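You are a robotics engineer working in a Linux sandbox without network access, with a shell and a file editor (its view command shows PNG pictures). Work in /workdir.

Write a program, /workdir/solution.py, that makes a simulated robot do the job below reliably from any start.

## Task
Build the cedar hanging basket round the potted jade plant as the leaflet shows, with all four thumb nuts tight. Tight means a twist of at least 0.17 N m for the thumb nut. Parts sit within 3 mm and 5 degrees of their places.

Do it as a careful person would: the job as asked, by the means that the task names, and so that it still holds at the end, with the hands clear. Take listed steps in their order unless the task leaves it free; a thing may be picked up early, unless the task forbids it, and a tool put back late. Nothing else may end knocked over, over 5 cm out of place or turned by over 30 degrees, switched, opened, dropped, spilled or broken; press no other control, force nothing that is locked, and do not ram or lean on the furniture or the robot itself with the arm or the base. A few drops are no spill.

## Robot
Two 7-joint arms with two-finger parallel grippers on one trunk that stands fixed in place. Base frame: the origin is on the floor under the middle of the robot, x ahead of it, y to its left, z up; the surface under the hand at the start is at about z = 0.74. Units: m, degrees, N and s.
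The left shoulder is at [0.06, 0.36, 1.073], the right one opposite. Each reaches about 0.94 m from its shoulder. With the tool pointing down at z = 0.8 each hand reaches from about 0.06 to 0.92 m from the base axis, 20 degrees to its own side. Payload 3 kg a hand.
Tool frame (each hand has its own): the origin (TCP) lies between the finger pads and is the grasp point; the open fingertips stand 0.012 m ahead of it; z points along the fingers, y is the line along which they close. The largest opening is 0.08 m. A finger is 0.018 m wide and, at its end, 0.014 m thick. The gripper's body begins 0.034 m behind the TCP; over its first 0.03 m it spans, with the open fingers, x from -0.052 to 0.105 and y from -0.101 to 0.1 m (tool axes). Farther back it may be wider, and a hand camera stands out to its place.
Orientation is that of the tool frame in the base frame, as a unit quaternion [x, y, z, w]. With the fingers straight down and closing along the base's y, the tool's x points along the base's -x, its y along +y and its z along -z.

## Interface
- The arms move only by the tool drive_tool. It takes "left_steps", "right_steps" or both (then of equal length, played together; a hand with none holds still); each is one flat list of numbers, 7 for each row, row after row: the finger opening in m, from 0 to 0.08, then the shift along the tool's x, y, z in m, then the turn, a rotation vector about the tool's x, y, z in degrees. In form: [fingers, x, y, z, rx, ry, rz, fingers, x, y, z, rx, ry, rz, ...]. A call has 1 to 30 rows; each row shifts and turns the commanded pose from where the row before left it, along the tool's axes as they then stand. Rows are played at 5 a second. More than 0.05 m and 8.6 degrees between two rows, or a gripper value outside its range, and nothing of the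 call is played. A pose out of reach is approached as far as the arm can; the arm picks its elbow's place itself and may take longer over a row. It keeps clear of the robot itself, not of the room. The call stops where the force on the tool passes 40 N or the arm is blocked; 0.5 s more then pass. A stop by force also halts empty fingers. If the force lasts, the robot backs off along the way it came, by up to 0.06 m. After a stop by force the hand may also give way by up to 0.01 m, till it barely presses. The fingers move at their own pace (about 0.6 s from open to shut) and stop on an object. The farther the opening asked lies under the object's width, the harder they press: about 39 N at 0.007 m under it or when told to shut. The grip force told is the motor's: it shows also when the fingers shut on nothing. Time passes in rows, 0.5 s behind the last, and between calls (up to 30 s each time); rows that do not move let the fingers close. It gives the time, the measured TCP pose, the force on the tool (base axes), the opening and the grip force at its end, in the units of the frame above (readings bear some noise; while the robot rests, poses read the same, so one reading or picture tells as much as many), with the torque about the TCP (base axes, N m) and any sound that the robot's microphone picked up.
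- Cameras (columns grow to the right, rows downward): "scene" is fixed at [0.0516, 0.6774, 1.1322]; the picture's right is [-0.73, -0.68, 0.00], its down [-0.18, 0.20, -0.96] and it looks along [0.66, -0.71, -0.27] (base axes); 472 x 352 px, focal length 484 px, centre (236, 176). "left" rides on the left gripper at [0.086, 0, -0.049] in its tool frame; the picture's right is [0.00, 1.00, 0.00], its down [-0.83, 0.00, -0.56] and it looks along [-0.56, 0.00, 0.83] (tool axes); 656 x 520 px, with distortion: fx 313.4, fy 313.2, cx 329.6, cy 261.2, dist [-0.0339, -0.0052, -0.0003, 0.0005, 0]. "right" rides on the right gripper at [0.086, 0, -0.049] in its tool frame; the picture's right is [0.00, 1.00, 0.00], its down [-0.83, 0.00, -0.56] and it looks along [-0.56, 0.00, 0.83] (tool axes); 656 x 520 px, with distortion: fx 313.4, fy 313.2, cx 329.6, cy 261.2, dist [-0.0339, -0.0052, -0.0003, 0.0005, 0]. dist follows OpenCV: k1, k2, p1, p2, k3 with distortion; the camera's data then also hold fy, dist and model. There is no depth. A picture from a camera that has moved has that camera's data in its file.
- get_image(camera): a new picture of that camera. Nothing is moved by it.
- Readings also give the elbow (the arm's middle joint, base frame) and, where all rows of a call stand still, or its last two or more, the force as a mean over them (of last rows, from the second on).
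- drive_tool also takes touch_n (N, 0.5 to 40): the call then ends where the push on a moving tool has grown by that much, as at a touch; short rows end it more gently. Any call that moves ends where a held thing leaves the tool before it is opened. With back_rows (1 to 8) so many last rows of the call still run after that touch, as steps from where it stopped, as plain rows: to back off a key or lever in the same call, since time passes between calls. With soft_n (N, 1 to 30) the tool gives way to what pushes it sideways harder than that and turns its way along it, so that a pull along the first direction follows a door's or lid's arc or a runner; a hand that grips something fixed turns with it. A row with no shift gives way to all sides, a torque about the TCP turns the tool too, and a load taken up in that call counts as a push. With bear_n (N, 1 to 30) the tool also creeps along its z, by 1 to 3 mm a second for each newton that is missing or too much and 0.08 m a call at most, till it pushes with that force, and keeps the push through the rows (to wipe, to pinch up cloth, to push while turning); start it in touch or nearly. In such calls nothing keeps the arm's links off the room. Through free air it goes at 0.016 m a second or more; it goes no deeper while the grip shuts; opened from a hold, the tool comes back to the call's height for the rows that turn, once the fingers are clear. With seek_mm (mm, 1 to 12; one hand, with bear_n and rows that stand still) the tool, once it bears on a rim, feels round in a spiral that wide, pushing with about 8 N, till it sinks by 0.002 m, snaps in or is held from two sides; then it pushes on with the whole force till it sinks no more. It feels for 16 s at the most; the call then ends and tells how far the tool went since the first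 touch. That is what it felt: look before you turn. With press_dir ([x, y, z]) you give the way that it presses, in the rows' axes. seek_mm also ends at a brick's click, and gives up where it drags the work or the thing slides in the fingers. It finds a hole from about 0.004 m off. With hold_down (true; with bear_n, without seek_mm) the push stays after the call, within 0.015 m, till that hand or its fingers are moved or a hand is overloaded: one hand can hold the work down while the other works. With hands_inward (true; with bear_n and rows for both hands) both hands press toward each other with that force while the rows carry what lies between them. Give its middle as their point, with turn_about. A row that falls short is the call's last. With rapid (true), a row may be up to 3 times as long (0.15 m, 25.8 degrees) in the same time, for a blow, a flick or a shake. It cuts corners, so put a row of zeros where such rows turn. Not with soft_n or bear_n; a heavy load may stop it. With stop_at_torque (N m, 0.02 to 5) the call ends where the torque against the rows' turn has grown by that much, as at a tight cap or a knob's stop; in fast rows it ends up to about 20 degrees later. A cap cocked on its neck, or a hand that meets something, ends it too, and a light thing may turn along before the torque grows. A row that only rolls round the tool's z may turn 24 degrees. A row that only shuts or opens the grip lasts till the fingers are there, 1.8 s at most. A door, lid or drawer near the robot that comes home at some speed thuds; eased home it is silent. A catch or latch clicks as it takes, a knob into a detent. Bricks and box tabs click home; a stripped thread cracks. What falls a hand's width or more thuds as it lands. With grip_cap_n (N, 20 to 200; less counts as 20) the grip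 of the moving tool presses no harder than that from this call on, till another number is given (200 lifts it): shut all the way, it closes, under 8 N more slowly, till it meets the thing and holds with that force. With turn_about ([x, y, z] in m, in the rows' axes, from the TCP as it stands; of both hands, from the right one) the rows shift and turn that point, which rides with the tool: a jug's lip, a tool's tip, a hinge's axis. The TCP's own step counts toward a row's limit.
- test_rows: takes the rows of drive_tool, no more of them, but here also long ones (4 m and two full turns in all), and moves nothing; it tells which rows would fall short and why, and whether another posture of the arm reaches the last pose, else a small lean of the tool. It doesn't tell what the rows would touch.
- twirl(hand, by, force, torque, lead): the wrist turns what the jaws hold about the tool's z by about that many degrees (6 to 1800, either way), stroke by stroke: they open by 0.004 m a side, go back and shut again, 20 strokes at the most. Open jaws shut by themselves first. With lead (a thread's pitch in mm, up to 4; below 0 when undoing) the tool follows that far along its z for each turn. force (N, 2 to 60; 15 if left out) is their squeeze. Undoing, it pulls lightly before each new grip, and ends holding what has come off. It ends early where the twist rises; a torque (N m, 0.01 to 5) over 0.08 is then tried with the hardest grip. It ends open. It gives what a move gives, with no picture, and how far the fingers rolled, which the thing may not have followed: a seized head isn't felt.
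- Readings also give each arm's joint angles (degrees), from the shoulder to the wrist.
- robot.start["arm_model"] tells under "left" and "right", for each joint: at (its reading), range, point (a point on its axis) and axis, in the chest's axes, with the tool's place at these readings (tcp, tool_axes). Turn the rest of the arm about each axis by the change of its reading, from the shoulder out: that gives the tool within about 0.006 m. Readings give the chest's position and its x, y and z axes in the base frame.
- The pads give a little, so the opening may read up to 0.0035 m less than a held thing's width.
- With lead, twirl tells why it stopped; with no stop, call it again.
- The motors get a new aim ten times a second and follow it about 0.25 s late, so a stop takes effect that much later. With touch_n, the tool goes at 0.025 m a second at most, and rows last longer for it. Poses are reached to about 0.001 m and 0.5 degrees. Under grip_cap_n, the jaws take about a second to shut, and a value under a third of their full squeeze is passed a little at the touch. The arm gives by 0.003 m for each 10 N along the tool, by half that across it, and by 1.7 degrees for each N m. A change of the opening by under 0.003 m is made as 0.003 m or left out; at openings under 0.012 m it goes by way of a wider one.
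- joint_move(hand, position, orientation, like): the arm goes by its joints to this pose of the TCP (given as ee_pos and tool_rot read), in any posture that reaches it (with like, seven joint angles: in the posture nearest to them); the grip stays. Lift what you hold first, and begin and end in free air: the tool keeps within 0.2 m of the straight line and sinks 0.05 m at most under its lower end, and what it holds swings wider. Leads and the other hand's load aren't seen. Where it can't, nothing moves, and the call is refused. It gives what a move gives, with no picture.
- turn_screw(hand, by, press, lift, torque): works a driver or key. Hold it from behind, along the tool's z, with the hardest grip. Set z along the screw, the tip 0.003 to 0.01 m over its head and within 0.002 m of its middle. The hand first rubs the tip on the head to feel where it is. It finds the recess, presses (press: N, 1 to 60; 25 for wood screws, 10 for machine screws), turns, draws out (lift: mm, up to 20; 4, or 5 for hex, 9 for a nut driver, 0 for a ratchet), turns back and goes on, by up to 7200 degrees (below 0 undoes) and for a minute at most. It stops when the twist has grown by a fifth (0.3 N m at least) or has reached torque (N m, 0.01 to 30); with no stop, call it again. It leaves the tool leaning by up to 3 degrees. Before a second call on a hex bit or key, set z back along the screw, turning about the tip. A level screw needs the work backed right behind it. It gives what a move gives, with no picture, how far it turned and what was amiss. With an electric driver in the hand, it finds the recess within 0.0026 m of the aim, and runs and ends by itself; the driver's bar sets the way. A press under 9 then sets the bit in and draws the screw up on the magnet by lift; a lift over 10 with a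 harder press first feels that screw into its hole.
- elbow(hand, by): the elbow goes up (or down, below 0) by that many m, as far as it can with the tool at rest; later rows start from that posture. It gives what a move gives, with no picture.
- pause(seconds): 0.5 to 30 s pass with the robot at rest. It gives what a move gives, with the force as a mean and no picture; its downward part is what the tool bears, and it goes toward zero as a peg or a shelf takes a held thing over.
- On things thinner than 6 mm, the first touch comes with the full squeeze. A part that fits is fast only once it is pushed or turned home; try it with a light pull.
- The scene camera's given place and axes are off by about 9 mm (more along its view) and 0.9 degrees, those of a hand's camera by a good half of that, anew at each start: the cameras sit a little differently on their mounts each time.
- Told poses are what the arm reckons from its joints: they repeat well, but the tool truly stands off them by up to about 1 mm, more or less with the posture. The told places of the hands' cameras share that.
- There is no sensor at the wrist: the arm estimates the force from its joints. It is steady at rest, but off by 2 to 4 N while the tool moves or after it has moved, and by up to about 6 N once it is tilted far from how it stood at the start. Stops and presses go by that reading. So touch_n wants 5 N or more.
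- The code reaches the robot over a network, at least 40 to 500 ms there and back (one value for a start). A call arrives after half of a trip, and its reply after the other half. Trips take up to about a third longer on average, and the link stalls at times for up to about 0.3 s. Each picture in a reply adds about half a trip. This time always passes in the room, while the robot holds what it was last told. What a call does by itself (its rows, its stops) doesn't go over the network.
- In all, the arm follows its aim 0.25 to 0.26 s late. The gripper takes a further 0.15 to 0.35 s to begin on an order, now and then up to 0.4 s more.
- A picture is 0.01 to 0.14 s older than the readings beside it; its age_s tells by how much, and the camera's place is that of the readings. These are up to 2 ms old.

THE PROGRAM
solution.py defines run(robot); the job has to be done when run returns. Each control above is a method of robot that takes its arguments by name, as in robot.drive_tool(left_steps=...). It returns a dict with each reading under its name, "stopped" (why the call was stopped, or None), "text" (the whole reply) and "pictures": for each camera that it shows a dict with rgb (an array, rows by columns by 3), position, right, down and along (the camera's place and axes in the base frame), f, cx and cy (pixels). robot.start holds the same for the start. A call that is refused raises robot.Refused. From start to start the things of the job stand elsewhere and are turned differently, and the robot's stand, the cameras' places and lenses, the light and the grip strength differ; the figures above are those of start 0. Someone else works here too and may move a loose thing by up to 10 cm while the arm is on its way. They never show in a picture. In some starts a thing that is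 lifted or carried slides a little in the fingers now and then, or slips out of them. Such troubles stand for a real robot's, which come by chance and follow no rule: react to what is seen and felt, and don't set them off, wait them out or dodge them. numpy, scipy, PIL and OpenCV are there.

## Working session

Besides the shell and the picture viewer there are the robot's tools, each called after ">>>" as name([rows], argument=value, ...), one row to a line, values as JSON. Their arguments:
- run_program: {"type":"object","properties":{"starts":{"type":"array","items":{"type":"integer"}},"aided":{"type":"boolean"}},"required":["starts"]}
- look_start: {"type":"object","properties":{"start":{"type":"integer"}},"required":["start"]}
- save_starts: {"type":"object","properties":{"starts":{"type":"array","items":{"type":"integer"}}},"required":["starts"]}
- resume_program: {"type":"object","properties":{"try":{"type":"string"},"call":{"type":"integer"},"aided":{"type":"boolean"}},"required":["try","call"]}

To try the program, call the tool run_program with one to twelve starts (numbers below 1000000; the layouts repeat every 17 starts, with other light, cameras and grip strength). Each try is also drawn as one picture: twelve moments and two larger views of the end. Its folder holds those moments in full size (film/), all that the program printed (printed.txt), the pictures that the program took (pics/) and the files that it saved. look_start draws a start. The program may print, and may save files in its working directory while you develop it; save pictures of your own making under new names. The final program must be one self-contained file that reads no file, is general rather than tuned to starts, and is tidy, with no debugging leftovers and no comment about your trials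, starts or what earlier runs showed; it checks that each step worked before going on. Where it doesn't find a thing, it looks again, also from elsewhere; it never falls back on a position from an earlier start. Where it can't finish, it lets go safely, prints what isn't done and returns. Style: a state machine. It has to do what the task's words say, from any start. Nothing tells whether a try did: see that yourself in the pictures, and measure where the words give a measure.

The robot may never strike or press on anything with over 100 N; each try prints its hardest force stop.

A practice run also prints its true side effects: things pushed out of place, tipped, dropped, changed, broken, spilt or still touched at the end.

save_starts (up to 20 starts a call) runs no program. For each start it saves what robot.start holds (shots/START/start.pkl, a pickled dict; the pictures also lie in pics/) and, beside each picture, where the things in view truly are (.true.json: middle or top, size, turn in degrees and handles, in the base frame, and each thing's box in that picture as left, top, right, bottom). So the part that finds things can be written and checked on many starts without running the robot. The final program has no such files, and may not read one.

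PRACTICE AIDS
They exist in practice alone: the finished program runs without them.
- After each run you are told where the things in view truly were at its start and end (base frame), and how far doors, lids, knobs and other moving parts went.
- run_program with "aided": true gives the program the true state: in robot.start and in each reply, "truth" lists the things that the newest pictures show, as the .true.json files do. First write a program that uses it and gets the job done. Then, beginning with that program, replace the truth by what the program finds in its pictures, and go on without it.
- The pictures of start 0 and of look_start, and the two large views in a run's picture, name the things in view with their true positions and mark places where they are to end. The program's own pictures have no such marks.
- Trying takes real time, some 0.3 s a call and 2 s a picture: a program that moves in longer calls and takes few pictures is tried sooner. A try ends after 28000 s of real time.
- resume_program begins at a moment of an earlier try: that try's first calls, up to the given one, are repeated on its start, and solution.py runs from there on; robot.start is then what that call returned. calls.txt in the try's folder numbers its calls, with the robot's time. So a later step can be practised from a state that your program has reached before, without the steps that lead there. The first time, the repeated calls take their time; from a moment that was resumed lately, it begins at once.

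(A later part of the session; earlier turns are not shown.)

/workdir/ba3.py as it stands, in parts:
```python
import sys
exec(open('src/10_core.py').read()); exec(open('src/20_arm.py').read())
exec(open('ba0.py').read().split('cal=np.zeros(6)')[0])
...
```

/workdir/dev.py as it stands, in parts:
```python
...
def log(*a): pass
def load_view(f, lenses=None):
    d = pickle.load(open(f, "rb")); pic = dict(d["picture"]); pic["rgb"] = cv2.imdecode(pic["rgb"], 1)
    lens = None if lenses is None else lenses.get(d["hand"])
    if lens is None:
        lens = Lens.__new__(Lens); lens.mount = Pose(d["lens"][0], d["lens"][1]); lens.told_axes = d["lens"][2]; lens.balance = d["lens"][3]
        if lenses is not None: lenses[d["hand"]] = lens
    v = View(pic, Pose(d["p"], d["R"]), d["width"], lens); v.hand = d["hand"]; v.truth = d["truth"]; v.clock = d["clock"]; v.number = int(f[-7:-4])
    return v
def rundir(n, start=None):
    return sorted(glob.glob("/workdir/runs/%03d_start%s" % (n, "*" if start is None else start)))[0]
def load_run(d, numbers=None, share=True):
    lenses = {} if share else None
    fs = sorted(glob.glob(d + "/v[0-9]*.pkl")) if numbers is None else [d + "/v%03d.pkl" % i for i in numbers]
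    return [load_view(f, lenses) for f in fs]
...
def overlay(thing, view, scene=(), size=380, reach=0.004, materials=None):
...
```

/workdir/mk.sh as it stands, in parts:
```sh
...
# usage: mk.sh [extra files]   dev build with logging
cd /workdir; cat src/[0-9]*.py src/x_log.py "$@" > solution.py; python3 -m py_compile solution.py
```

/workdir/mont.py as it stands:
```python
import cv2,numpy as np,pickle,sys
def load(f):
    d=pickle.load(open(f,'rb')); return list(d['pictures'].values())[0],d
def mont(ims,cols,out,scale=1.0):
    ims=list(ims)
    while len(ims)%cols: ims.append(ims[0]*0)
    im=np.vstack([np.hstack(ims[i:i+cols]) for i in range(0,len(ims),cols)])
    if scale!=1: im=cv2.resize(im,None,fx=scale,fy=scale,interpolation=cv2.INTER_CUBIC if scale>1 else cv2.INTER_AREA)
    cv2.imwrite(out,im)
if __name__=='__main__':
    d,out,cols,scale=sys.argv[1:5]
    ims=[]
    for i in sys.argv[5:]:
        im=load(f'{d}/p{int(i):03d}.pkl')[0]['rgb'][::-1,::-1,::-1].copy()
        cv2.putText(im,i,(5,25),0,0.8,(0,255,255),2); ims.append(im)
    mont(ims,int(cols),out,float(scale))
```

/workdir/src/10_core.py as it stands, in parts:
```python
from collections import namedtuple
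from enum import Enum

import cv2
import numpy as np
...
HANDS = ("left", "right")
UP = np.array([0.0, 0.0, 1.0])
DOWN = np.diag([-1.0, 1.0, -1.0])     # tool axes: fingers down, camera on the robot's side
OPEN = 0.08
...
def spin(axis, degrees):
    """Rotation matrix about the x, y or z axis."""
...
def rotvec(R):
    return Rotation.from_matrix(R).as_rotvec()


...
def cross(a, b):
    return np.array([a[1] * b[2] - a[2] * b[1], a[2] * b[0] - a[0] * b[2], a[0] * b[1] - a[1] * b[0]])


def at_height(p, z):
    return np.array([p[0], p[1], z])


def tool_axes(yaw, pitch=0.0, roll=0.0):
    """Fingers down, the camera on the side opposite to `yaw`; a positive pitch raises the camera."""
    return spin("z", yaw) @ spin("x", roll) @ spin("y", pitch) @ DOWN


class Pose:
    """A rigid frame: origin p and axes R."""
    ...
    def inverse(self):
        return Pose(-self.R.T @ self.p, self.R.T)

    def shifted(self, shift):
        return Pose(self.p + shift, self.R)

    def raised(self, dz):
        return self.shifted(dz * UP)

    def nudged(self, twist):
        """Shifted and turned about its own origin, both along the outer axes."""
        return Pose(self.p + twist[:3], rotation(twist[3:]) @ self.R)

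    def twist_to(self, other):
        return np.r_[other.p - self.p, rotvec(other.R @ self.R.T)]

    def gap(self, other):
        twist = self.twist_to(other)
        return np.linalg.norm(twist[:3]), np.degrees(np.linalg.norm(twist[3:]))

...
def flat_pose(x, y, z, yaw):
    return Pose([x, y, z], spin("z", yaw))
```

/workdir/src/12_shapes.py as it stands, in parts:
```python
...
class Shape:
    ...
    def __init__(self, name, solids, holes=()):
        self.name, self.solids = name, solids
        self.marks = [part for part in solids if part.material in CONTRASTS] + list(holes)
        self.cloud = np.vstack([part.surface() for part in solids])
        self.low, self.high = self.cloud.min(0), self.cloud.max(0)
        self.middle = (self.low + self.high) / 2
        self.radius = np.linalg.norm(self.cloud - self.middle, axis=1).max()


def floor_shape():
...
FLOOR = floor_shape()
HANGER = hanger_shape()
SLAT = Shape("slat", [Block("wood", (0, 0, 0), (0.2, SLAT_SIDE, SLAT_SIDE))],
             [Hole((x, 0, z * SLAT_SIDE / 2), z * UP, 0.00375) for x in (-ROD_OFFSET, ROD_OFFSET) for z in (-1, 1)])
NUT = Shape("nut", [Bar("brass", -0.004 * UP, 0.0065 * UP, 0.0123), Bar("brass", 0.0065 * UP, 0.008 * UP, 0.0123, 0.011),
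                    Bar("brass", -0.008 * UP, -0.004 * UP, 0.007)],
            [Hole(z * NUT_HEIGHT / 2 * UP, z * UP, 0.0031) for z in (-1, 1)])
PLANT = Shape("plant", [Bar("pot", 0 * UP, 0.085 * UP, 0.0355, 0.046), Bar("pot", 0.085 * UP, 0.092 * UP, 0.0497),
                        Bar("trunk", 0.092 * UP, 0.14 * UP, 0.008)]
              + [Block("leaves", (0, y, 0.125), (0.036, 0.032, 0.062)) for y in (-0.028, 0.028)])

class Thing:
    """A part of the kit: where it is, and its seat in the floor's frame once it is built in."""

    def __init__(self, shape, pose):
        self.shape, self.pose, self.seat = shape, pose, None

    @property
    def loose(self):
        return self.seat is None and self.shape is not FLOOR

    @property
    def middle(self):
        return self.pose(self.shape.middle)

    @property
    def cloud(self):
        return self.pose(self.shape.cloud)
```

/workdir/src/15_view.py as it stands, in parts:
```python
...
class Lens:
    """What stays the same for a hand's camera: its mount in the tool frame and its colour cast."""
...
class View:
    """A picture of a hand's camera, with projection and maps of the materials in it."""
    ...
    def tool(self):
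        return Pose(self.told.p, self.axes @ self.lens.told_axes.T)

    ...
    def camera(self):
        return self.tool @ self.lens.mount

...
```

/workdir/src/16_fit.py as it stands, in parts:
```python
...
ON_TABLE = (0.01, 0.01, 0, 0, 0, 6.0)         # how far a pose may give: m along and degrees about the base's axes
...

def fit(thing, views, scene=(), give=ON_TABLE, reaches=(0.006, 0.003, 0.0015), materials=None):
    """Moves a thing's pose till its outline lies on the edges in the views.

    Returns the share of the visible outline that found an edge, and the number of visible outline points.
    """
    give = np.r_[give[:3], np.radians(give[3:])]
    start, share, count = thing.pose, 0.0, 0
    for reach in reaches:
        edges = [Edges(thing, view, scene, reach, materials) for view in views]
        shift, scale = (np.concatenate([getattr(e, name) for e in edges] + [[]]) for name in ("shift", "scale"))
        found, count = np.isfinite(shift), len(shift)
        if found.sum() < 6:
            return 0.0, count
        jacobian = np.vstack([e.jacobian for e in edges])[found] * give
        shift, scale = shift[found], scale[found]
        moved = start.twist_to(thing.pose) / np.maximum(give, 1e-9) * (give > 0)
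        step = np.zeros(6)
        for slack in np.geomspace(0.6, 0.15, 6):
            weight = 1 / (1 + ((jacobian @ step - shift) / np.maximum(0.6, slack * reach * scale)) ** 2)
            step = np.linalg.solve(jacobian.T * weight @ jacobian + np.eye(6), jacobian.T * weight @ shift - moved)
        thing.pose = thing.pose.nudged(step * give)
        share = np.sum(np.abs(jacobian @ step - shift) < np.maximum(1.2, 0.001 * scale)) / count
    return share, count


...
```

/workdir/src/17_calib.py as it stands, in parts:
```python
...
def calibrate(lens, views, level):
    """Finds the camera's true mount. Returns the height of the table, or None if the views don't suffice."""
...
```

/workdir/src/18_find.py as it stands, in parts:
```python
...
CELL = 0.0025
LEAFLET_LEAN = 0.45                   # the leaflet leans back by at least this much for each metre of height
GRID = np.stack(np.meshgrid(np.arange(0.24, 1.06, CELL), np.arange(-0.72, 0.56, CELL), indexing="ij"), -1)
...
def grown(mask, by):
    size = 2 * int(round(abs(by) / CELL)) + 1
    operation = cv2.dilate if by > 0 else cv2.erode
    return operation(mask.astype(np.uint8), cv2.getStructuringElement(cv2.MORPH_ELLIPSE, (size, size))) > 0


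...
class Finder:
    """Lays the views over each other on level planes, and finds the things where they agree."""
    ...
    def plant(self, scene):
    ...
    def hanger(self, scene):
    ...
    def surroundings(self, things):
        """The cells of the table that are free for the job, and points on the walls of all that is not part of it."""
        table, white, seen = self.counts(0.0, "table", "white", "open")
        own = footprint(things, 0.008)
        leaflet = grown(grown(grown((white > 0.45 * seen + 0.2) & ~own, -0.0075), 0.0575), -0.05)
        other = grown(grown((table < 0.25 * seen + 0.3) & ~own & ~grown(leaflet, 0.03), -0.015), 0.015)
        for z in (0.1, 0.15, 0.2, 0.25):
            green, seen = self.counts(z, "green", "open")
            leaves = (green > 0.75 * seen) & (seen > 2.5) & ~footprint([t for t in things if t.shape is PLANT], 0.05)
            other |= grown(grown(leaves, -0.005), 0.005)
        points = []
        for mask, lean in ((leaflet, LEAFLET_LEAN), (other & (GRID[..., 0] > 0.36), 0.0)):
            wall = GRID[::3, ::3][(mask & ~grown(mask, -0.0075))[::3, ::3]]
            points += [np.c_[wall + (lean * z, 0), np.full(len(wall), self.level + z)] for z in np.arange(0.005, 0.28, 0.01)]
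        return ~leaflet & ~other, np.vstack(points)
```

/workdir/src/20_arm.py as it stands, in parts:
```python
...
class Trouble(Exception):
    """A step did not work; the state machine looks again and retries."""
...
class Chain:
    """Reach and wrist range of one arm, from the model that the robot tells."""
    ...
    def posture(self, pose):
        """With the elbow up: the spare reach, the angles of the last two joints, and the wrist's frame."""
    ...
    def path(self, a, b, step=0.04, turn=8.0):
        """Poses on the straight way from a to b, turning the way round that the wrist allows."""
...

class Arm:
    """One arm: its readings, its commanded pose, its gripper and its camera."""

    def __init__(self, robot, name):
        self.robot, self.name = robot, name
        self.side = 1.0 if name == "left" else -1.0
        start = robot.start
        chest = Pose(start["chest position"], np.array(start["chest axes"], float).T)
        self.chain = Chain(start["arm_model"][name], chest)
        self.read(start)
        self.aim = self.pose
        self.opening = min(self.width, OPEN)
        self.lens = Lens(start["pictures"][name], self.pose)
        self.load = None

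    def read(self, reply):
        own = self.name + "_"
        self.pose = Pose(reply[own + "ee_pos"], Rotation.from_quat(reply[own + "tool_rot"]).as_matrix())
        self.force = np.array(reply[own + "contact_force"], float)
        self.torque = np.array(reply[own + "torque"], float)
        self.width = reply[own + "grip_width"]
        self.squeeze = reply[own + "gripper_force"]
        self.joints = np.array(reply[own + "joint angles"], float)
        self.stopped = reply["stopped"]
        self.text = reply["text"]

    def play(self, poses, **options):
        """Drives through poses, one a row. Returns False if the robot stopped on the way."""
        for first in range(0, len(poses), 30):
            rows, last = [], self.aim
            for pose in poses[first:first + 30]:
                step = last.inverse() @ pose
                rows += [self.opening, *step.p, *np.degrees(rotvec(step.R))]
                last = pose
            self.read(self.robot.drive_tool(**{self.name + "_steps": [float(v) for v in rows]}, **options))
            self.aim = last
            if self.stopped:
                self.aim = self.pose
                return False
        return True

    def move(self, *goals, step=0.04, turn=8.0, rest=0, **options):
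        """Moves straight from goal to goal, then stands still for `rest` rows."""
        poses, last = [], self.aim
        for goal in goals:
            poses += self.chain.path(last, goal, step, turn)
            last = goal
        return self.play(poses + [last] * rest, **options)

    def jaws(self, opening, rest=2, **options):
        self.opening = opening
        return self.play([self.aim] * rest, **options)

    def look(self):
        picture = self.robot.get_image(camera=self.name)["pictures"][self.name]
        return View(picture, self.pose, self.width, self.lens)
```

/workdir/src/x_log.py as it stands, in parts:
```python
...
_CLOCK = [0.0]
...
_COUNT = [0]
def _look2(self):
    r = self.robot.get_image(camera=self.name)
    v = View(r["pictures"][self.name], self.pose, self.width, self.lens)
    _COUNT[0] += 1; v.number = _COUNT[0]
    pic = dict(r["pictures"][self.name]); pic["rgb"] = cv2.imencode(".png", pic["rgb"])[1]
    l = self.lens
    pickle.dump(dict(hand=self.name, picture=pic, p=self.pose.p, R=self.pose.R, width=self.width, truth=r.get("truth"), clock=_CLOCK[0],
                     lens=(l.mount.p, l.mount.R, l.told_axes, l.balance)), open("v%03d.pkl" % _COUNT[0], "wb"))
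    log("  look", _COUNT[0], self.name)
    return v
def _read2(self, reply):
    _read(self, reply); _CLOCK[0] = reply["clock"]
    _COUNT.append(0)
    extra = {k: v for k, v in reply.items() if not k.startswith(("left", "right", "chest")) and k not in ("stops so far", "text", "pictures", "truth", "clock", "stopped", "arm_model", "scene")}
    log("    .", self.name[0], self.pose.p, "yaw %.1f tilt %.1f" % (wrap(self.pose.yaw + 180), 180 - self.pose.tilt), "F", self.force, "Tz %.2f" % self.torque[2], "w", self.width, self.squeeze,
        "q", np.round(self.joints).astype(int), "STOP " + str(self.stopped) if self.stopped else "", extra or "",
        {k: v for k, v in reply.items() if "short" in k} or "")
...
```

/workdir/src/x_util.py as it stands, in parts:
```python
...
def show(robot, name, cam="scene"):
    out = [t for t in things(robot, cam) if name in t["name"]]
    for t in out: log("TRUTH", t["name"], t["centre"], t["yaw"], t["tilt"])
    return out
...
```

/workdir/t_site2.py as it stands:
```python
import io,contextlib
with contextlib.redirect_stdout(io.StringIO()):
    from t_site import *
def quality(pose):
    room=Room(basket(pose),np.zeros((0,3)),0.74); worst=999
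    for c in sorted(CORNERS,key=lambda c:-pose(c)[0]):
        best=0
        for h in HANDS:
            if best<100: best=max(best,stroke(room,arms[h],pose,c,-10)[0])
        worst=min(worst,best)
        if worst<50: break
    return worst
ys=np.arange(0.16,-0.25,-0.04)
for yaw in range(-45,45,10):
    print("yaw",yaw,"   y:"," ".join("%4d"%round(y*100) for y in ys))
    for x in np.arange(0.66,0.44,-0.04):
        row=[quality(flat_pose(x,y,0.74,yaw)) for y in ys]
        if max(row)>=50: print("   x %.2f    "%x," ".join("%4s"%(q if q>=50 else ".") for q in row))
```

View /workdir/v/m.png

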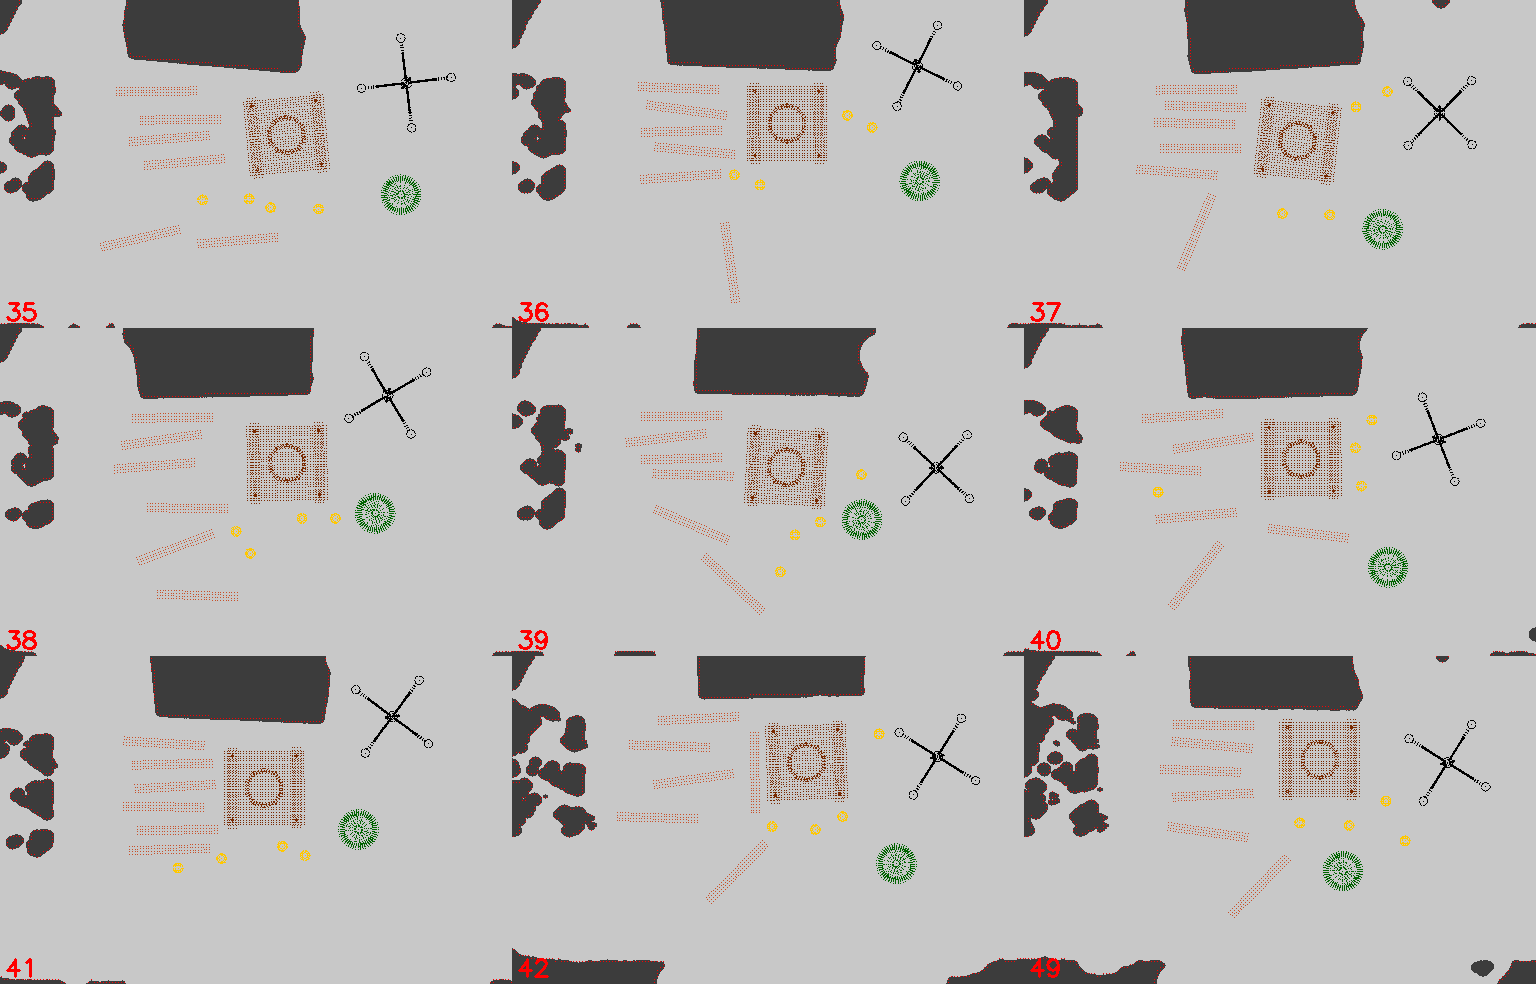

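```bash
cd /workdir
python3 - <<'E'
s=open('src/12_shapes.py').read()
a=s.index('class Thing:')
s=s[:a]+'''class Thing:
    """A part of the kit. It rides on its base: the floor once it is built in, an arm while it is held."""

    def __init__(self, shape, pose, base=None):
        self.shape, self.base = shape, base
        self.pose = pose

    @property
    def pose(self):
        return self.base.pose @ self.place if self.base else self.place

    @pose.setter
    def pose(self, pose):
        self.place = self.base.pose.inverse() @ pose if self.base else pose

    def rest_on(self, base):
        pose, self.base = self.pose, base
        self.pose = pose

    @property
    def loose(self):
        return self.base is None and self.shape is not FLOOR

    @property
    def middle(self):
        return self.pose(self.shape.middle)

    @property
    def cloud(self):
        return self.pose(self.shape.cloud)
'''
s=s.replace('''        self.radius = np.linalg.norm(self.cloud - self.middle, axis=1).max()
''','''        self.radius = np.linalg.norm(self.cloud - self.middle, axis=1).max()
        self.tall = self.high[2] - self.low[2] > 0.05
''')
open('src/12_shapes.py','w').write(s)

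s=open('src/16_fit.py').read()
s=s.replace('''def fit(thing, views, scene=(), give=ON_TABLE, reaches=(0.006, 0.003, 0.0015), materials=None):
    """Moves a thing's pose till its outline lies on the edges in the views.
''','''def fit(thing, views, scene=(), give=ON_TABLE, reaches=(0.006, 0.003, 0.0015), materials=None, frame=Pose((0, 0, 0))):
    """Moves a thing's pose till its outline lies on the edges in the views. It gives along the axes of `frame`.
''')
s=s.replace('''    give = np.r_[give[:3], np.radians(give[3:])]
    start, share, count = thing.pose, 0.0, 0
''','''    give = np.kron(np.eye(2), frame.R) * np.r_[give[:3], np.radians(give[3:])]
    moved, share, count = np.zeros(6), 0.0, 0
''')
s=s.replace("[found] * give","[found] @ give")
s=s.replace('''        moved = start.twist_to(thing.pose) / np.maximum(give, 1e-9) * (give > 0)
''','')
s=s.replace("thing.pose = thing.pose.nudged(step * give)","thing.pose, moved = thing.pose.nudged(give @ step), moved + step")
open('src/16_fit.py','w').write(s)

s=open('src/18_find.py').read()
s=s.replace('''((leaflet, LEAFLET_LEAN), (other & (GRID[..., 0] > 0.36), 0.0)):
            wall = GRID[::3, ::3][(mask & ~grown(mask, -0.0075))[::3, ::3]]''','''((leaflet, LEAFLET_LEAN), (other, 0.0)):
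            wall = GRID[::3, ::3][(mask & ~grown(mask, -0.0075) & (GRID[..., 0] > NEAREST))[::3, ::3]]''')
s=s.replace("return ~leaflet & ~other, np.vstack(points)","return ~leaflet & ~other & (GRID[..., 0] > NEAREST), np.vstack(points)")
s=s.replace('LEAFLET_LEAN = ','NEAREST = 0.35                        # nothing is put down nearer to the robot than this\nLEAFLET_LEAN = ')
open('src/18_find.py','w').write(s)

s=open('src/20_arm.py').read()
a=s.index('class Arm:')
s=s[:a]+'''class Arm:
    """One arm: its readings, its commanded pose, its gripper and its camera."""

    def __init__(self, robot, name):
        self.robot, self.name = robot, name
        self.side = 1.0 if name == "left" else -1.0
        start = robot.start
        chest = Pose(start["chest position"], np.array(start["chest axes"], float).T)
        self.chain = Chain(start["arm_model"][name], chest)
        self.read(start)
        self.aim = self.pose
        self.opening = min(self.width, OPEN)
        self.lens = Lens(start["pictures"][name], self.pose)
        self.parking = Pose([0.36, 0.46 * self.side, 1.15], DOWN)
        self.load = None

    def read(self, reply):
        own = self.name + "_"
        self.pose = Pose(reply[own + "ee_pos"], Rotation.from_quat(reply[own + "tool_rot"]).as_matrix())
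        self.force = np.array(reply[own + "contact_force"], float)
        self.torque = np.array(reply[own + "torque"], float)
        self.width = reply[own + "grip_width"]
        self.stopped = reply["stopped"]

    def play(self, poses, **options):
        """Drives through poses, one a row. Returns False if the robot stopped on the way."""
        for first in range(0, len(poses), 30):
            rows, last = [], self.aim
            for pose in poses[first:first + 30]:
                step = last.inverse() @ pose
                rows += [self.opening, *step.p, *np.degrees(rotvec(step.R))]
                last = pose
            self.read(self.robot.drive_tool(**{self.name + "_steps": [float(v) for v in rows]}, **options))
            self.aim = last
            if self.stopped:
                self.aim = self.pose
                return False
        return True

    def move(self, *goals, step=0.04, turn=8.0, rest=0, **options):
        """Moves straight from goal to goal, with a still row at each corner and `rest` of them at the end."""
        poses, last = [], self.aim
        for goal in goals:
            if last.gap(goal)[0] > 1e-5 or last.gap(goal)[1] > 1e-3:
                poses += poses[-1:] + self.chain.path(last, goal, step, turn)
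            last = goal
        return self.play(poses + [last] * rest, **options)

    def go(self, *goals, **options):
        """Moves through free air and comes to rest."""
        if not self.move(*goals, rest=3, **options):
            raise Trouble("the %s hand was stopped: %s" % (self.name, self.stopped))
        self.aim = self.pose
        if self.pose.gap(goals[-1])[0] > 0.012:
            raise Trouble("the %s hand fell short" % self.name)

    def jaws(self, opening, rest=2, **options):
        self.opening = opening
        return self.play([self.aim] * rest, **options)

    def look(self):
        picture = self.robot.get_image(camera=self.name)["pictures"][self.name]
        view = View(picture, self.pose, self.width, self.lens)
        self.pose = view.tool
        return view
'''
open('src/20_arm.py','w').write(s)
s=open('src/10_core.py').read()
s=s.replace("from enum import Enum\n","from enum import Enum\nfrom itertools import product\n")
open('src/10_core.py','w').write(s)
s=open('src/x_log.py').read()
a=s.index('def _look2'); b=s.index('def _read2')
s=s[:a]+'''def _look2(self):
    r = self.robot.get_image(camera=self.name)
    v = View(r["pictures"][self.name], self.pose, self.width, self.lens)
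    _COUNT[0] += 1; v.number = _COUNT[0]
    pic = dict(r["pictures"][self.name]); pic["rgb"] = cv2.imencode(".png", pic["rgb"], [cv2.IMWRITE_PNG_COMPRESSION, 1])[1]
    l = self.lens
    world = [(t.shape.name, t.pose.p, t.pose.R) for t in _WORLD[0].things] if _WORLD else []
    pickle.dump(dict(hand=self.name, picture=pic, p=self.pose.p, R=self.pose.R, width=self.width, truth=r.get("truth"), clock=_CLOCK[0], world=world,
                     lens=(l.mount.p, l.mount.R, l.told_axes, l.balance)), open("v%03d.pkl" % _COUNT[0], "wb"))
    log("  look", _COUNT[0], self.name)
    self.pose = v.tool
    return v
_WORLD = []
'''+s[b:]
s=s.replace("self.width, self.squeeze,","self.width, reply[self.name + '_gripper_force'],").replace("np.round(self.joints)","np.round(reply[self.name + '_joint angles'])")
open('src/x_log.py','w').write(s)
s=open('dev.py').read()
s=s.replace('v.number = int(f[-7:-4])','v.number = int(f[-7:-4])\n    v.world = [Thing({s.name: s for s in (FLOOR, SLAT, NUT, PLANT, HANGER)}[n], Pose(p, R)) for n, p, R in d.get("world", [])]')
open('dev.py','w').write(s)
E
cat > src/x_exp.py <<'E'
SURVEY = {"right": [(0.50, -0.32, 1.05, 0, 25), (0.62, -0.42, 1.08, 0, 10), (0.66, -0.52, 1.08, 50, 10), (0.72, -0.25, 1.08, -55, 10),
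                    (0.58, -0.08, 1.03, -55, 0), (0.58, -0.08, 1.03, 0, -5), (0.58, -0.04, 1.03, 70, 0), (0.60, -0.04, 1.03, 130, 10),
                    (0.68, -0.04, 1.03, 185, 0), (0.74, -0.32, 1.08, 170, 25)],
          "left": [(0.48, 0.16, 1.05, 0, 25), (0.62, 0.15, 1.06, 0, 10), (0.58, 0.10, 1.03, 55, 0), (0.58, 0.10, 1.03, 0, -5),
                   (0.58, 0.10, 1.03, -70, 0), (0.60, 0.10, 1.03, -130, 10), (0.68, 0.10, 1.03, -185, 0), (0.74, 0.12, 1.08, -180, 25)]}
def run(robot):
    arms = {h: Arm(robot, h) for h in HANDS}; views = []
    for h, o in (("left", "right"), ("right", "left")):
        A, O = arms[h], arms[o]
        O.move(Pose(at_height(O.aim.p, 1.12), O.aim.R), O.parking)
        A.move(Pose(at_height(A.aim.p, 1.08), A.aim.R)); own = []
        for x, y, z, yaw, pitch in SURVEY[h]:
            A.move(Pose([x, y, z], tool_axes(yaw, pitch)), rest=3); own.append(A.look())
        level = calibrate(A.lens, own, 0.74); views += own
    F = Finder(views, level); plant = F.plant([]); hanger = F.hanger([])
    A = arms["right"]; A.opening = 0.04
    # hanger by its loop
    g = [hanger.pose @ Pose(0.2335 * UP, tool_axes(yaw)) for yaw in (0, 180)]
    T = min(g, key=lambda t: abs(A.chain.posture(t).roll + 45))
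    A.go(T.raised(0.06)); A.look(); A.move(T, touch_n=8, rest=3); A.look(); A.jaws(0.0, 4); A.look()
    if A.width > 0.001:
        A.move(T.raised(0.02), step=0.005); A.go(T.raised(0.08)); A.look(); show(robot, "hanger")
        A.go(T.raised(0.08).shifted([-0.05, 0, 0])); A.look(); show(robot, "hanger"); A.go(T.raised(0.08)); A.look()
        A.move(T.raised(0.01)); A.move(T, step=0.003, touch_n=8, rest=2); A.look()
    A.jaws(0.04); A.go(T.raised(0.08)); A.look(); show(robot, "hanger")
    g = [plant.pose @ Pose(0.128 * UP, tool_axes(yaw)) for yaw in (90, 270)]
    T = min(g, key=lambda t: abs(A.chain.posture(t).roll + 45)); A.opening = 0.045
    A.go(T.raised(0.19), T.raised(0.06)); A.look(); A.move(T, touch_n=8, rest=3); A.look(); A.jaws(0.0, 4); A.look(); show(robot, "jade")
    A.move(T.raised(0.02), step=0.005); A.go(T.raised(0.08)); A.look(); show(robot, "jade")
    A.go(T.raised(0.08).shifted([0, -0.05, 0])); A.go(T.raised(0.08)); A.look(); show(robot, "jade")
    A.move(T.raised(0.01)); A.move(T, step=0.003, touch_n=8, rest=2); A.look()
    A.jaws(0.045); A.go(T.raised(0.08)); A.look(); show(robot, "jade")
    r = robot.test_rows(right_steps=[0.04, 0, 0, -0.1, 0, 0, 0, 0.04, 0.0, 0.6, 0, 0, 0, 0]); log({k: v for k, v in r.items() if k != "pictures"})
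E
./mk.sh src/x_util.py src/x_exp.py
```

```text
(no output)
```

>>> run_program(starts=[37], aided=true)

```text
start 37: the program ran to its end; ended at 111 s after 85 calls; force stops 0; side effects: none; picture: runs/015_start37/film.png
truly, at the start (base frame, m): basket floor middle [0.706, -0.125, 0.793], turned -96.0 degrees; cedar slat middle [0.478, 0.128, 0.75], turned 157.0 degrees; cedar slat middle [0.629, 0.177, 0.75], turned -94.0 degrees; cedar slat middle [0.688, 0.117, 0.75], turned -90.0 degrees; cedar slat middle [0.75, 0.132, 0.75], turned -91.0 degrees; cedar slat middle [0.793, 0.105, 0.75], turned 89.0 degrees; cedar slat middle [0.835, 0.127, 0.75], turned -89.0 degrees; potted jade plant middle [0.485, -0.338, 0.818], turned -8.0 degrees; basket hanger middle [0.776, -0.48, 0.862], turned -179.0 degrees; thumb nut middle [0.524, -0.087, 0.748], turned 22.0 degrees; thumb nut middle [0.791, -0.271, 0.748], turned -96.0 degrees; thumb nut middle [0.829, -0.349, 0.748], turned 143.0 degrees; thumb nut middle [0.522, -0.205, 0.748], turned 18.0 degrees; young elephant ear middle [0.59, 0.461, 0.872], turned 0.0 degrees
truly, at the end (base frame, m): basket floor middle [0.706, -0.125, 0.793], turned -96.0 degrees; cedar slat middle [0.478, 0.128, 0.75], turned 157.0 degrees; cedar slat middle [0.629, 0.177, 0.75], turned -94.0 degrees; cedar slat middle [0.688, 0.117, 0.75], turned -90.0 degrees; cedar slat middle [0.75, 0.132, 0.75], turned -91.0 degrees; cedar slat middle [0.793, 0.105, 0.75], turned 89.0 degrees; cedar slat middle [0.835, 0.127, 0.75], turned -89.0 degrees; potted jade plant middle [0.487, -0.34, 0.818], turned -18.0 degrees; basket hanger middle [0.778, -0.48, 0.862], turned -180.0 degrees; thumb nut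 middle [0.524, -0.087, 0.748], turned 22.0 degrees; thumb nut middle [0.791, -0.271, 0.748], turned -96.0 degrees; thumb nut middle [0.829, -0.349, 0.748], turned 143.0 degrees; thumb nut middle [0.522, -0.205, 0.748], turned 18.0 degrees; watering stake middle [0.585, 0.588, 0.808], turned -90.0 degrees; young elephant ear middle [0.59, 0.461, 0.872], turned 0.0 degrees; moss pole middle [0.645, 0.588, 0.857], turned -90.0 degrees
```

```bash
cd /workdir && awk '/look 18/{f=1} f' runs/015_start37/log.txt | cut -c1-200 | tail -60; tail -3 runs/015_start37/log.txt; python3 dev.py 015 4 0.58 19 20 21 22 25 26 27 28 29 30 32 33
```

```text
   59.4   look 18 right
   69.8     . r [ 0.7752 -0.4812  1.0337] yaw 0.2 tilt 0.3 F [-0.9  1.4  0.5] Tz -0.19 w 0.04 0.1 q [  0  35 -14  74   8  71 -14]   
   69.8   look 19 right
   73.5     . r [ 0.7757 -0.4812  0.9737] yaw 0.3 tilt 0.3 F [-1.4  1.4 -1.7] Tz 0.09 w 0.04 0.0 q [  0  38 -13  78   9  65 -14]   
   73.5   look 20 right
   75.5     . r [ 0.7757 -0.4812  0.9735] yaw 0.3 tilt 0.3 F [-1.5  1.3 -1.6] Tz 0.11 w 0.0046 39.4 q [  0  38 -13  78   9  65 -14]   
   75.5   look 21 right
   77.2     . r [ 0.7762 -0.4812  0.9938] yaw 0.3 tilt 0.3 F [-0.4  0.8 -2.6] Tz -0.12 w 0.0046 39.1 q [  0  37 -14  77   9  67 -14]   
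   78.8     . r [ 0.7765 -0.481   1.0539] yaw 0.3 tilt 0.3 F [-0.4  0.3 -2.2] Tz -0.13 w 0.0046 38.9 q [  0  35 -14  71   8  75 -14]   
   78.8   look 22 right
   78.8 TRUTH basket hanger [0.776, -0.481, 0.942] -180.0 0
   80.6     . r [ 0.7259 -0.4805  1.0531] yaw 0.2 tilt 0.2 F [-0.7  0.6 -1.1] Tz -0.06 w 0.0046 38.5 q [  2  24 -14  89   6  68 -14]   
   80.6   look 23 right
   80.6 TRUTH basket hanger [0.727, -0.48, 0.941] -180.0 0
   82.4     . r [ 0.7755 -0.481   1.0539] yaw 0.8 tilt 0.2 F [-0.1  1.5 -1.6] Tz 0.03 w 0.0046 38.3 q [  0  35 -13  72   8  75 -14]   
   82.4   look 24 right
   83.4     . r [ 0.7765 -0.4801  0.9836] yaw 0.3 tilt 0.4 F [ 0.1  1.1 -1. ] Tz 0.05 w 0.0046 39.4 q [  0  37 -13  78   8  65 -14]   
   85.2     . r [ 0.7764 -0.4805  0.9743] yaw 0.3 tilt 0.3 F [0.3 0.9 0.3] Tz 0.14 w 0.0046 38.9 q [  0  38 -12  79   8  64 -14]   
   85.2   look 25 right
   86.6     . r [ 0.7764 -0.4805  0.9743] yaw 0.3 tilt 0.3 F [-0.2  1.   0.2] Tz 0.11 w 0.0397 0.2 q [  0  38 -12  79   8  64 -14]   
   88.4     . r [ 0.7762 -0.481   1.0538] yaw 0.3 tilt 0.3 F [-0.9  0.5 -0.7] Tz -0.07 w 0.0397 0.0 q [ -1  35 -13  72   7  74 -14]   
   88.4   look 26 right
   88.4 TRUTH basket hanger [0.778, -0.48, 0.862] -180.0 0
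   92.7     . r [ 0.485  -0.337   0.9295] yaw 73.2 tilt 0.2 F [-0.1  2.2 -0.2] Tz -0.06 w 0.0447 0.2 q [ 11  -7  -8 151  -2  36 -69]   
   92.7   look 27 right
   96.5     . r [ 0.486 -0.338  0.868] yaw 73.2 tilt 0.2 F [-0.7  1.9 -1.1] Tz 0.09 w 0.0447 0.1 q [ 11   3  -8 151   1  26 -71]   
   96.5   look 28 right
   98.3     . r [ 0.4859 -0.338   0.8682] yaw 73.2 tilt 0.5 F [-1.2  2.1 -0.5] Tz 0.03 w 0.0165 38.9 q [ 11   3  -8 151   2  26 -72]   
   98.3   look 29 right
   98.3 TRUTH potted jade plant [0.486, -0.338, 0.819] -18.0 2
  100.0     . r [ 0.4862 -0.3381  0.8875] yaw 73.2 tilt 0.2 F [ 0.2  0.5 -3.6] Tz -0.13 w 0.0165 38.9 q [ 11   0  -8 151   0  29 -70]   
  101.6     . r [ 0.4855 -0.338   0.9478] yaw 73.2 tilt 0.2 F [-1.9  1.8 -3.5] Tz -0.14 w 0.0165 38.7 q [ 10  -9  -8 150  -2  40 -69]   
  101.6   look 30 right
  101.6 TRUTH potted jade plant [0.486, -0.339, 0.898] -17.0 2
  103.4     . r [ 0.4856 -0.3881  0.9486] yaw 73.2 tilt 0.2 F [-0.5  1.4 -2.9] Tz -0.05 w 0.0165 38.9 q [  8 -10 -12 150  -3  40 -75]   
  104.9     . r [ 0.4857 -0.3377  0.9473] yaw 73.7 tilt 0.3 F [-0.9  1.5 -3.1] Tz -0.03 w 0.0165 39.6 q [ 10  -9  -8 150  -2  39 -69]   
  104.9   look 31 right
  104.9 TRUTH potted jade plant [0.487, -0.339, 0.898] -17.0 2
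  106.0     . r [ 0.4848 -0.3379  0.8786] yaw 72.8 tilt 0.2 F [-0.7  2.4 -2.8] Tz -0.04 w 0.0165 39.3 q [ 11   1  -8 152   0  28 -70]   
  107.8     . r [ 0.4854 -0.3382  0.8685] yaw 72.8 tilt 0.2 F [-0.8  1.4 -2.5] Tz 0.01 w 0.0165 39.4 q [ 11   3  -8 152   0  26 -70]   
  107.8   look 32 right
  109.2     . r [ 0.4854 -0.3382  0.8686] yaw 72.8 tilt 0.2 F [-0.7  1.4 -0.3] Tz 0.02 w 0.0444 0.0 q [ 11   3  -8 152   0  26 -70]   
  110.8     . r [ 0.4853 -0.3382  0.9484] yaw 72.8 tilt 0.2 F [-0.4  0.7 -0.2] Tz -0.19 w 0.0444 0.1 q [ 10 -10  -7 150  -2  40 -68]   
  110.8   look 33 right
  110.8 TRUTH potted jade plant [0.487, -0.34, 0.818] -18.0 0
  110.8 {'stopped': None, 'text': "right hand would fall short: row 2 (row 2: the arm would meet the robot's body; short by 0.286 m and 0.0 degrees; another posture of the arm reaches the last pose)",
  110.8   look 33 right
  110.8 TRUTH potted jade plant [0.487, -0.34, 0.818] -18.0 0
  110.8 {'stopped': None, 'text': "right hand would fall short: row 2 (row 2: the arm would meet the robot's body; short by 0.286 m and 0.0 degrees; another posture of the arm reaches the last pose)", 'right hand would fall short': "row 2 (row 2: the arm would meet the robot's body; short by 0.286 m and 0.0 degrees; another posture of the arm reaches the last pose)", 'truth': [{'name': 'basket floor', 'centre': [0.706, -0.125, 0.793], 'size': [0.2, 0.2, 0.107], 'yaw': -96.0, 'tilt': 0, 'foot_top_z': [0.74, 0.847]}, {'name': 'cedar slat', 'centre': [0.478, 0.128, 0.75], 'size': [0.2, 0.02, 0.02], 'yaw': 157.0, 'tilt': 0, 'foot_top_z': [0.74, 0.76]}, {'name': 'cedar slat', 'centre': [0.629, 0.177, 0.75], 'size': [0.2, 0.02, 0.02], 'yaw': -94.0, 'tilt': 0, 'foot_top_z': [0.74, 0.76]}, {'name': 'cedar slat', 'centre': [0.688, 0.117, 0.75], 'size': [0.2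, 0.02, 0.02], 'yaw': -90.0, 'tilt': 0, 'foot_top_z': [0.74, 0.76]}, {'name': 'cedar slat', 'centre': [0.75, 0.132, 0.75], 'size': [0.2, 0.02, 0.02], 'yaw': -91.0, 'tilt': 0, 'foot_top_z': [0.74, 0.76]}, {'name': 'cedar slat', 'centre': [0.793, 0.105, 0.75], 'size': [0.2, 0.02, 0.02], 'yaw': 89.0, 'tilt': 0, 'foot_top_z': [0.74, 0.76]}, {'name': 'cedar slat', 'centre': [0.835, 0.127, 0.75], 'size': [0.2, 0.02, 0.02], 'yaw': -89.0, 'tilt': 0, 'foot_top_z': [0.74, 0.76]}, {'name': 'potted jade plant', 'centre': [0.487, -0.34, 0.818], 'size': [0.1, 0.1, 0.156], 'yaw': -18.0, 'tilt': 0, 'foot_top_z': [0.74, 0.896]}, {'name': 'basket hanger', 'centre': [0.778, -0.48, 0.862], 'size': [0.181, 0.181, 0.243], 'yaw': -180.0, 'tilt': 0, 'foot_top_z': [0.74, 0.983]}, {'name': 'thumb nut', 'centre': [0.524, -0.087, 0.748], 'size': [0.025, 0.025, 0.016], 'yaw': 22.0, 'tilt': 0, 'foot_top_z': [0.74, 0.756]}, {'name': 'thumb nut', 'centre': [0.791, -0.271, 0.748], 'size': [0.025, 0.025, 0.016], 'yaw': -96.0, 'tilt': 0, 'foot_top_z': [0.74, 0.756]}, {'name': 'thumb nut', 'centre': [0.829, -0.349, 0.748], 'size': [0.025, 0.025, 0.016], 'yaw': 143.0, 'tilt': 0, 'foot_top_z': [0.74, 0.756]}, {'name': 'thumb nut', 'centre': [0.522, -0.205, 0.748], 'size': [0.025, 0.025, 0.016], 'yaw': 18.0, 'tilt': 0, 'foot_top_z': [0.74, 0.756]}, {'name': 'watering stake', 'centre': [0.585, 0.588, 0.808], 'size': [0.028, 0.028, 0.124], 'yaw': -90.0, 'tilt': 0, 'foot_top_z': [0.746, 0.87]}, {'name': 'young elephant ear', 'centre': [0.59, 0.461, 0.872], 'size': [0.082, 0.1, 0.249], 'yaw': 0.0, 'tilt': 0, 'foot_top_z': [0.748, 0.997]}, {'name': 'moss pole', 'centre': [0.645, 0.588, 0.857], 'size': [0.025, 0.025, 0.222], 'yaw': -90.0, 'tilt': 0, 'foot_top_z': [0.746, 0.968]}]}
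```

View /workdir/v/m.png

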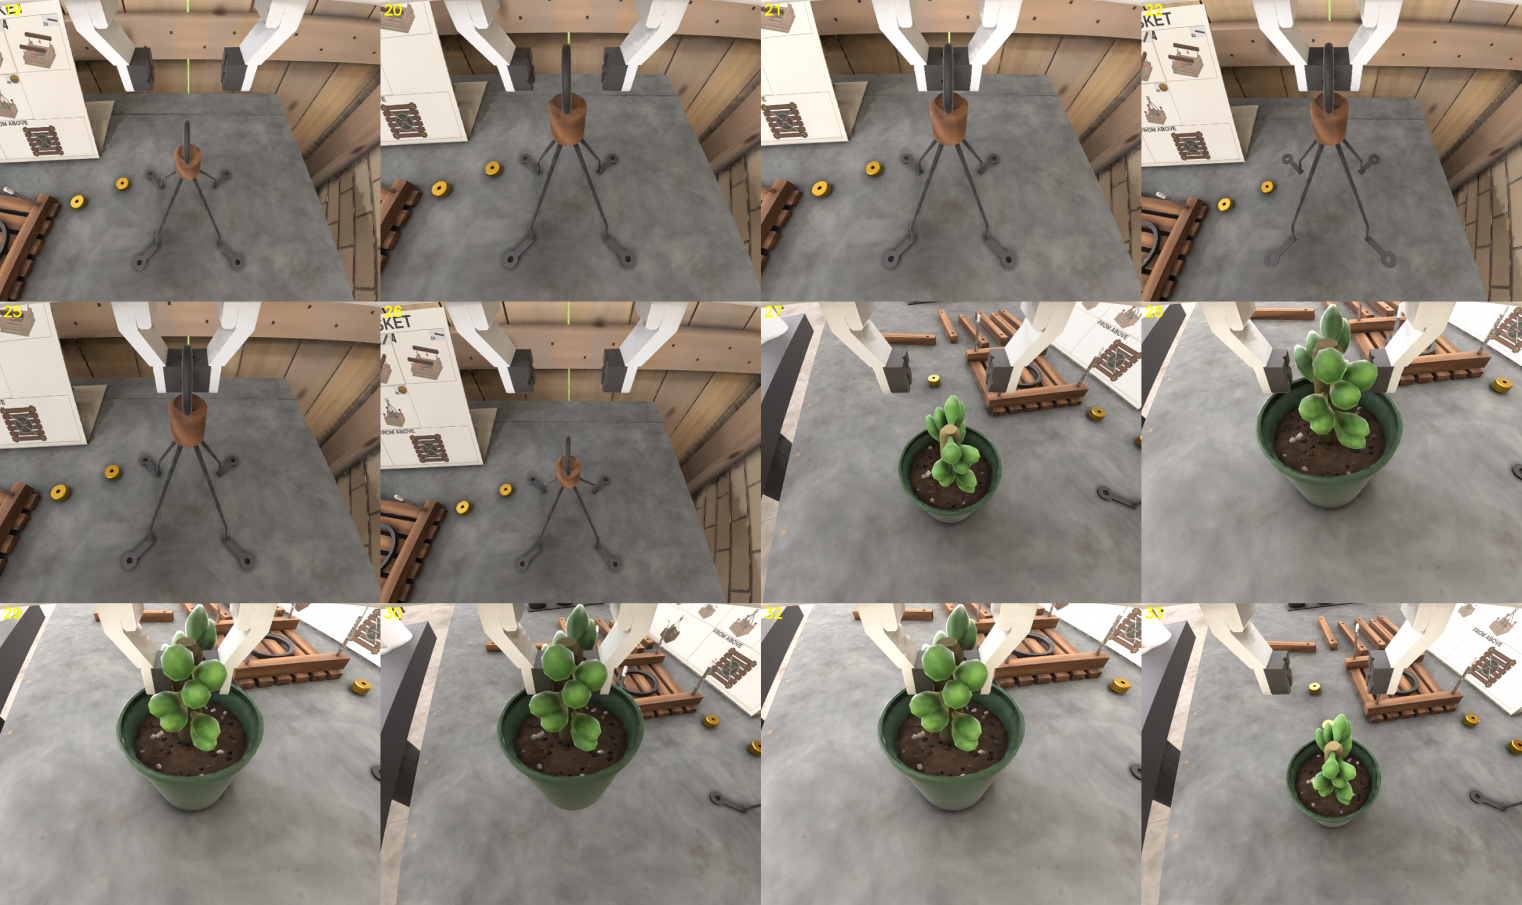

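```bash
cd /workdir && python3 - <<'E'
s=open('src/16_fit.py').read()
s=s.replace(''', materials=None, frame=Pose((0, 0, 0))):
    """Moves a thing's pose till its outline lies on the edges in the views. It gives along the axes of `frame`.
''',''', materials=None, frame=None):
    """Moves a thing's pose till its outline lies on the edges in the views; it gives along and about `frame`.
''')
s=s.replace('''    give = np.kron(np.eye(2), frame.R) * np.r_[give[:3], np.radians(give[3:])]
''','''    frame = frame or Pose(thing.pose.p)
    give = np.kron(np.eye(2), frame.R) * np.r_[give[:3], np.radians(give[3:])]
    give[:3] += np.cross(give[3:].T, thing.pose.p - frame.p).T
''')
open('src/16_fit.py','w').write(s)
E
cat > t_hand.py <<'E'
from dev import *
d=rundir(15); V={v.number:v for v in load_run(d,range(19,34))}
def desc(t,v):
    r=np.degrees(rotvec(t.pose.R@spin("z",-t.pose.yaw))); return "p %s yaw %.1f lean %s | origin-TCP %s"%(t.pose.p,t.pose.yaw,np.round(r[:2],2),np.round(1000*(t.pose.p-v.tool.p),1))
ims=[]
for shape,pose,pre,held,give in ((HANGER,flat_pose(.776,-.48,.74,-179),(19,20),(21,22,23,24,25),(0.002,0.0004,0.002,1.5,4,2)),(PLANT,flat_pose(.485,-.338,.74,-17),(27,28),(29,30,31,32),(0.002,0.001,0.002,3,4,0))):
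    t=Thing(shape,pose); print(shape.name,fit(t,[V[i] for i in pre],give=(.01,.01,.001,0,0,6)),desc(t,V[pre[1]]))
    rel=V[pre[1]].tool.inverse()@t.pose
    for i in held:
        t=Thing(shape,V[i].tool@rel); r=fit(t,[V[i]],give=give,frame=V[i].tool,reaches=(.008,.004,.002,.002)); print(i,"%.2f %d"%r,desc(t,V[i]))
        if i in (21,22,29,30): ims.append(overlay(t,V[i],size=500))
    i={HANGER:26,PLANT:33}[shape]; t=Thing(shape,pose); print("after",fit(t,[V[i]]),desc(t,V[i]))
mont(ims,2,"v/m.png")
E
python3 t_hand.py
```

```text
hanger (np.float64(0.724188790560472), 678) p [ 0.7762 -0.4805  0.7395] yaw -179.6 lean [0. 0.] | origin-TCP [   0.5    0.7 -234.2]
21 0.74 332 p [ 0.7768 -0.4814  0.7391] yaw -179.9 lean [-0.11  0.08] | origin-TCP [   1.1   -0.2 -234.4]
22 0.88 332 p [ 0.777  -0.481   0.8201] yaw 180.0 lean [-0.05  0.07] | origin-TCP [   0.5   -0.  -233.8]
23 0.86 332 p [ 0.7282 -0.4811  0.8193] yaw 179.9 lean [-0.2  -0.37] | origin-TCP [   2.3   -0.6 -233.8]
24 0.89 332 p [ 0.7765 -0.4811  0.82  ] yaw -179.5 lean [-0.09 -0.04] | origin-TCP [   1.    -0.1 -233.9]
25 0.69 332 p [ 0.7794 -0.4808  0.74  ] yaw -180.0 lean [-0.16 -0.39] | origin-TCP [   3.    -0.3 -234.3]
after (np.float64(0.650887573964497), 338) p [ 0.778  -0.4804  0.74  ] yaw -179.9 lean [0. 0.] | origin-TCP [   1.8    0.6 -313.8]
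plant (np.float64(0.6585365853658537), 123) p [ 0.4853 -0.3384  0.7404] yaw -17.0 lean [0. 0.] | origin-TCP [  -0.7   -0.4 -127.6]
29 0.56 64 p [ 0.488  -0.3409  0.7409] yaw -17.0 lean [-1.61 -1.04] | origin-TCP [   2.1   -2.9 -127.3]
30 0.94 65 p [ 0.4879 -0.3413  0.8205] yaw -17.0 lean [-1.73 -1.2 ] | origin-TCP [   2.4   -3.3 -127.3]
31 0.89 65 p [ 0.4893 -0.3421  0.8202] yaw -16.5 lean [-2.2  -1.76] | origin-TCP [   3.6   -4.4 -127.1]
32 0.57 65 p [ 0.488  -0.3423  0.7413] yaw -17.3 lean [-2.1  -1.25] | origin-TCP [   2.6   -4.1 -127.2]
after (np.float64(0.8125), 64) p [ 0.4879 -0.3404  0.74  ] yaw -17.0 lean [0. 0.] | origin-TCP [   2.6   -2.2 -208.4]
```

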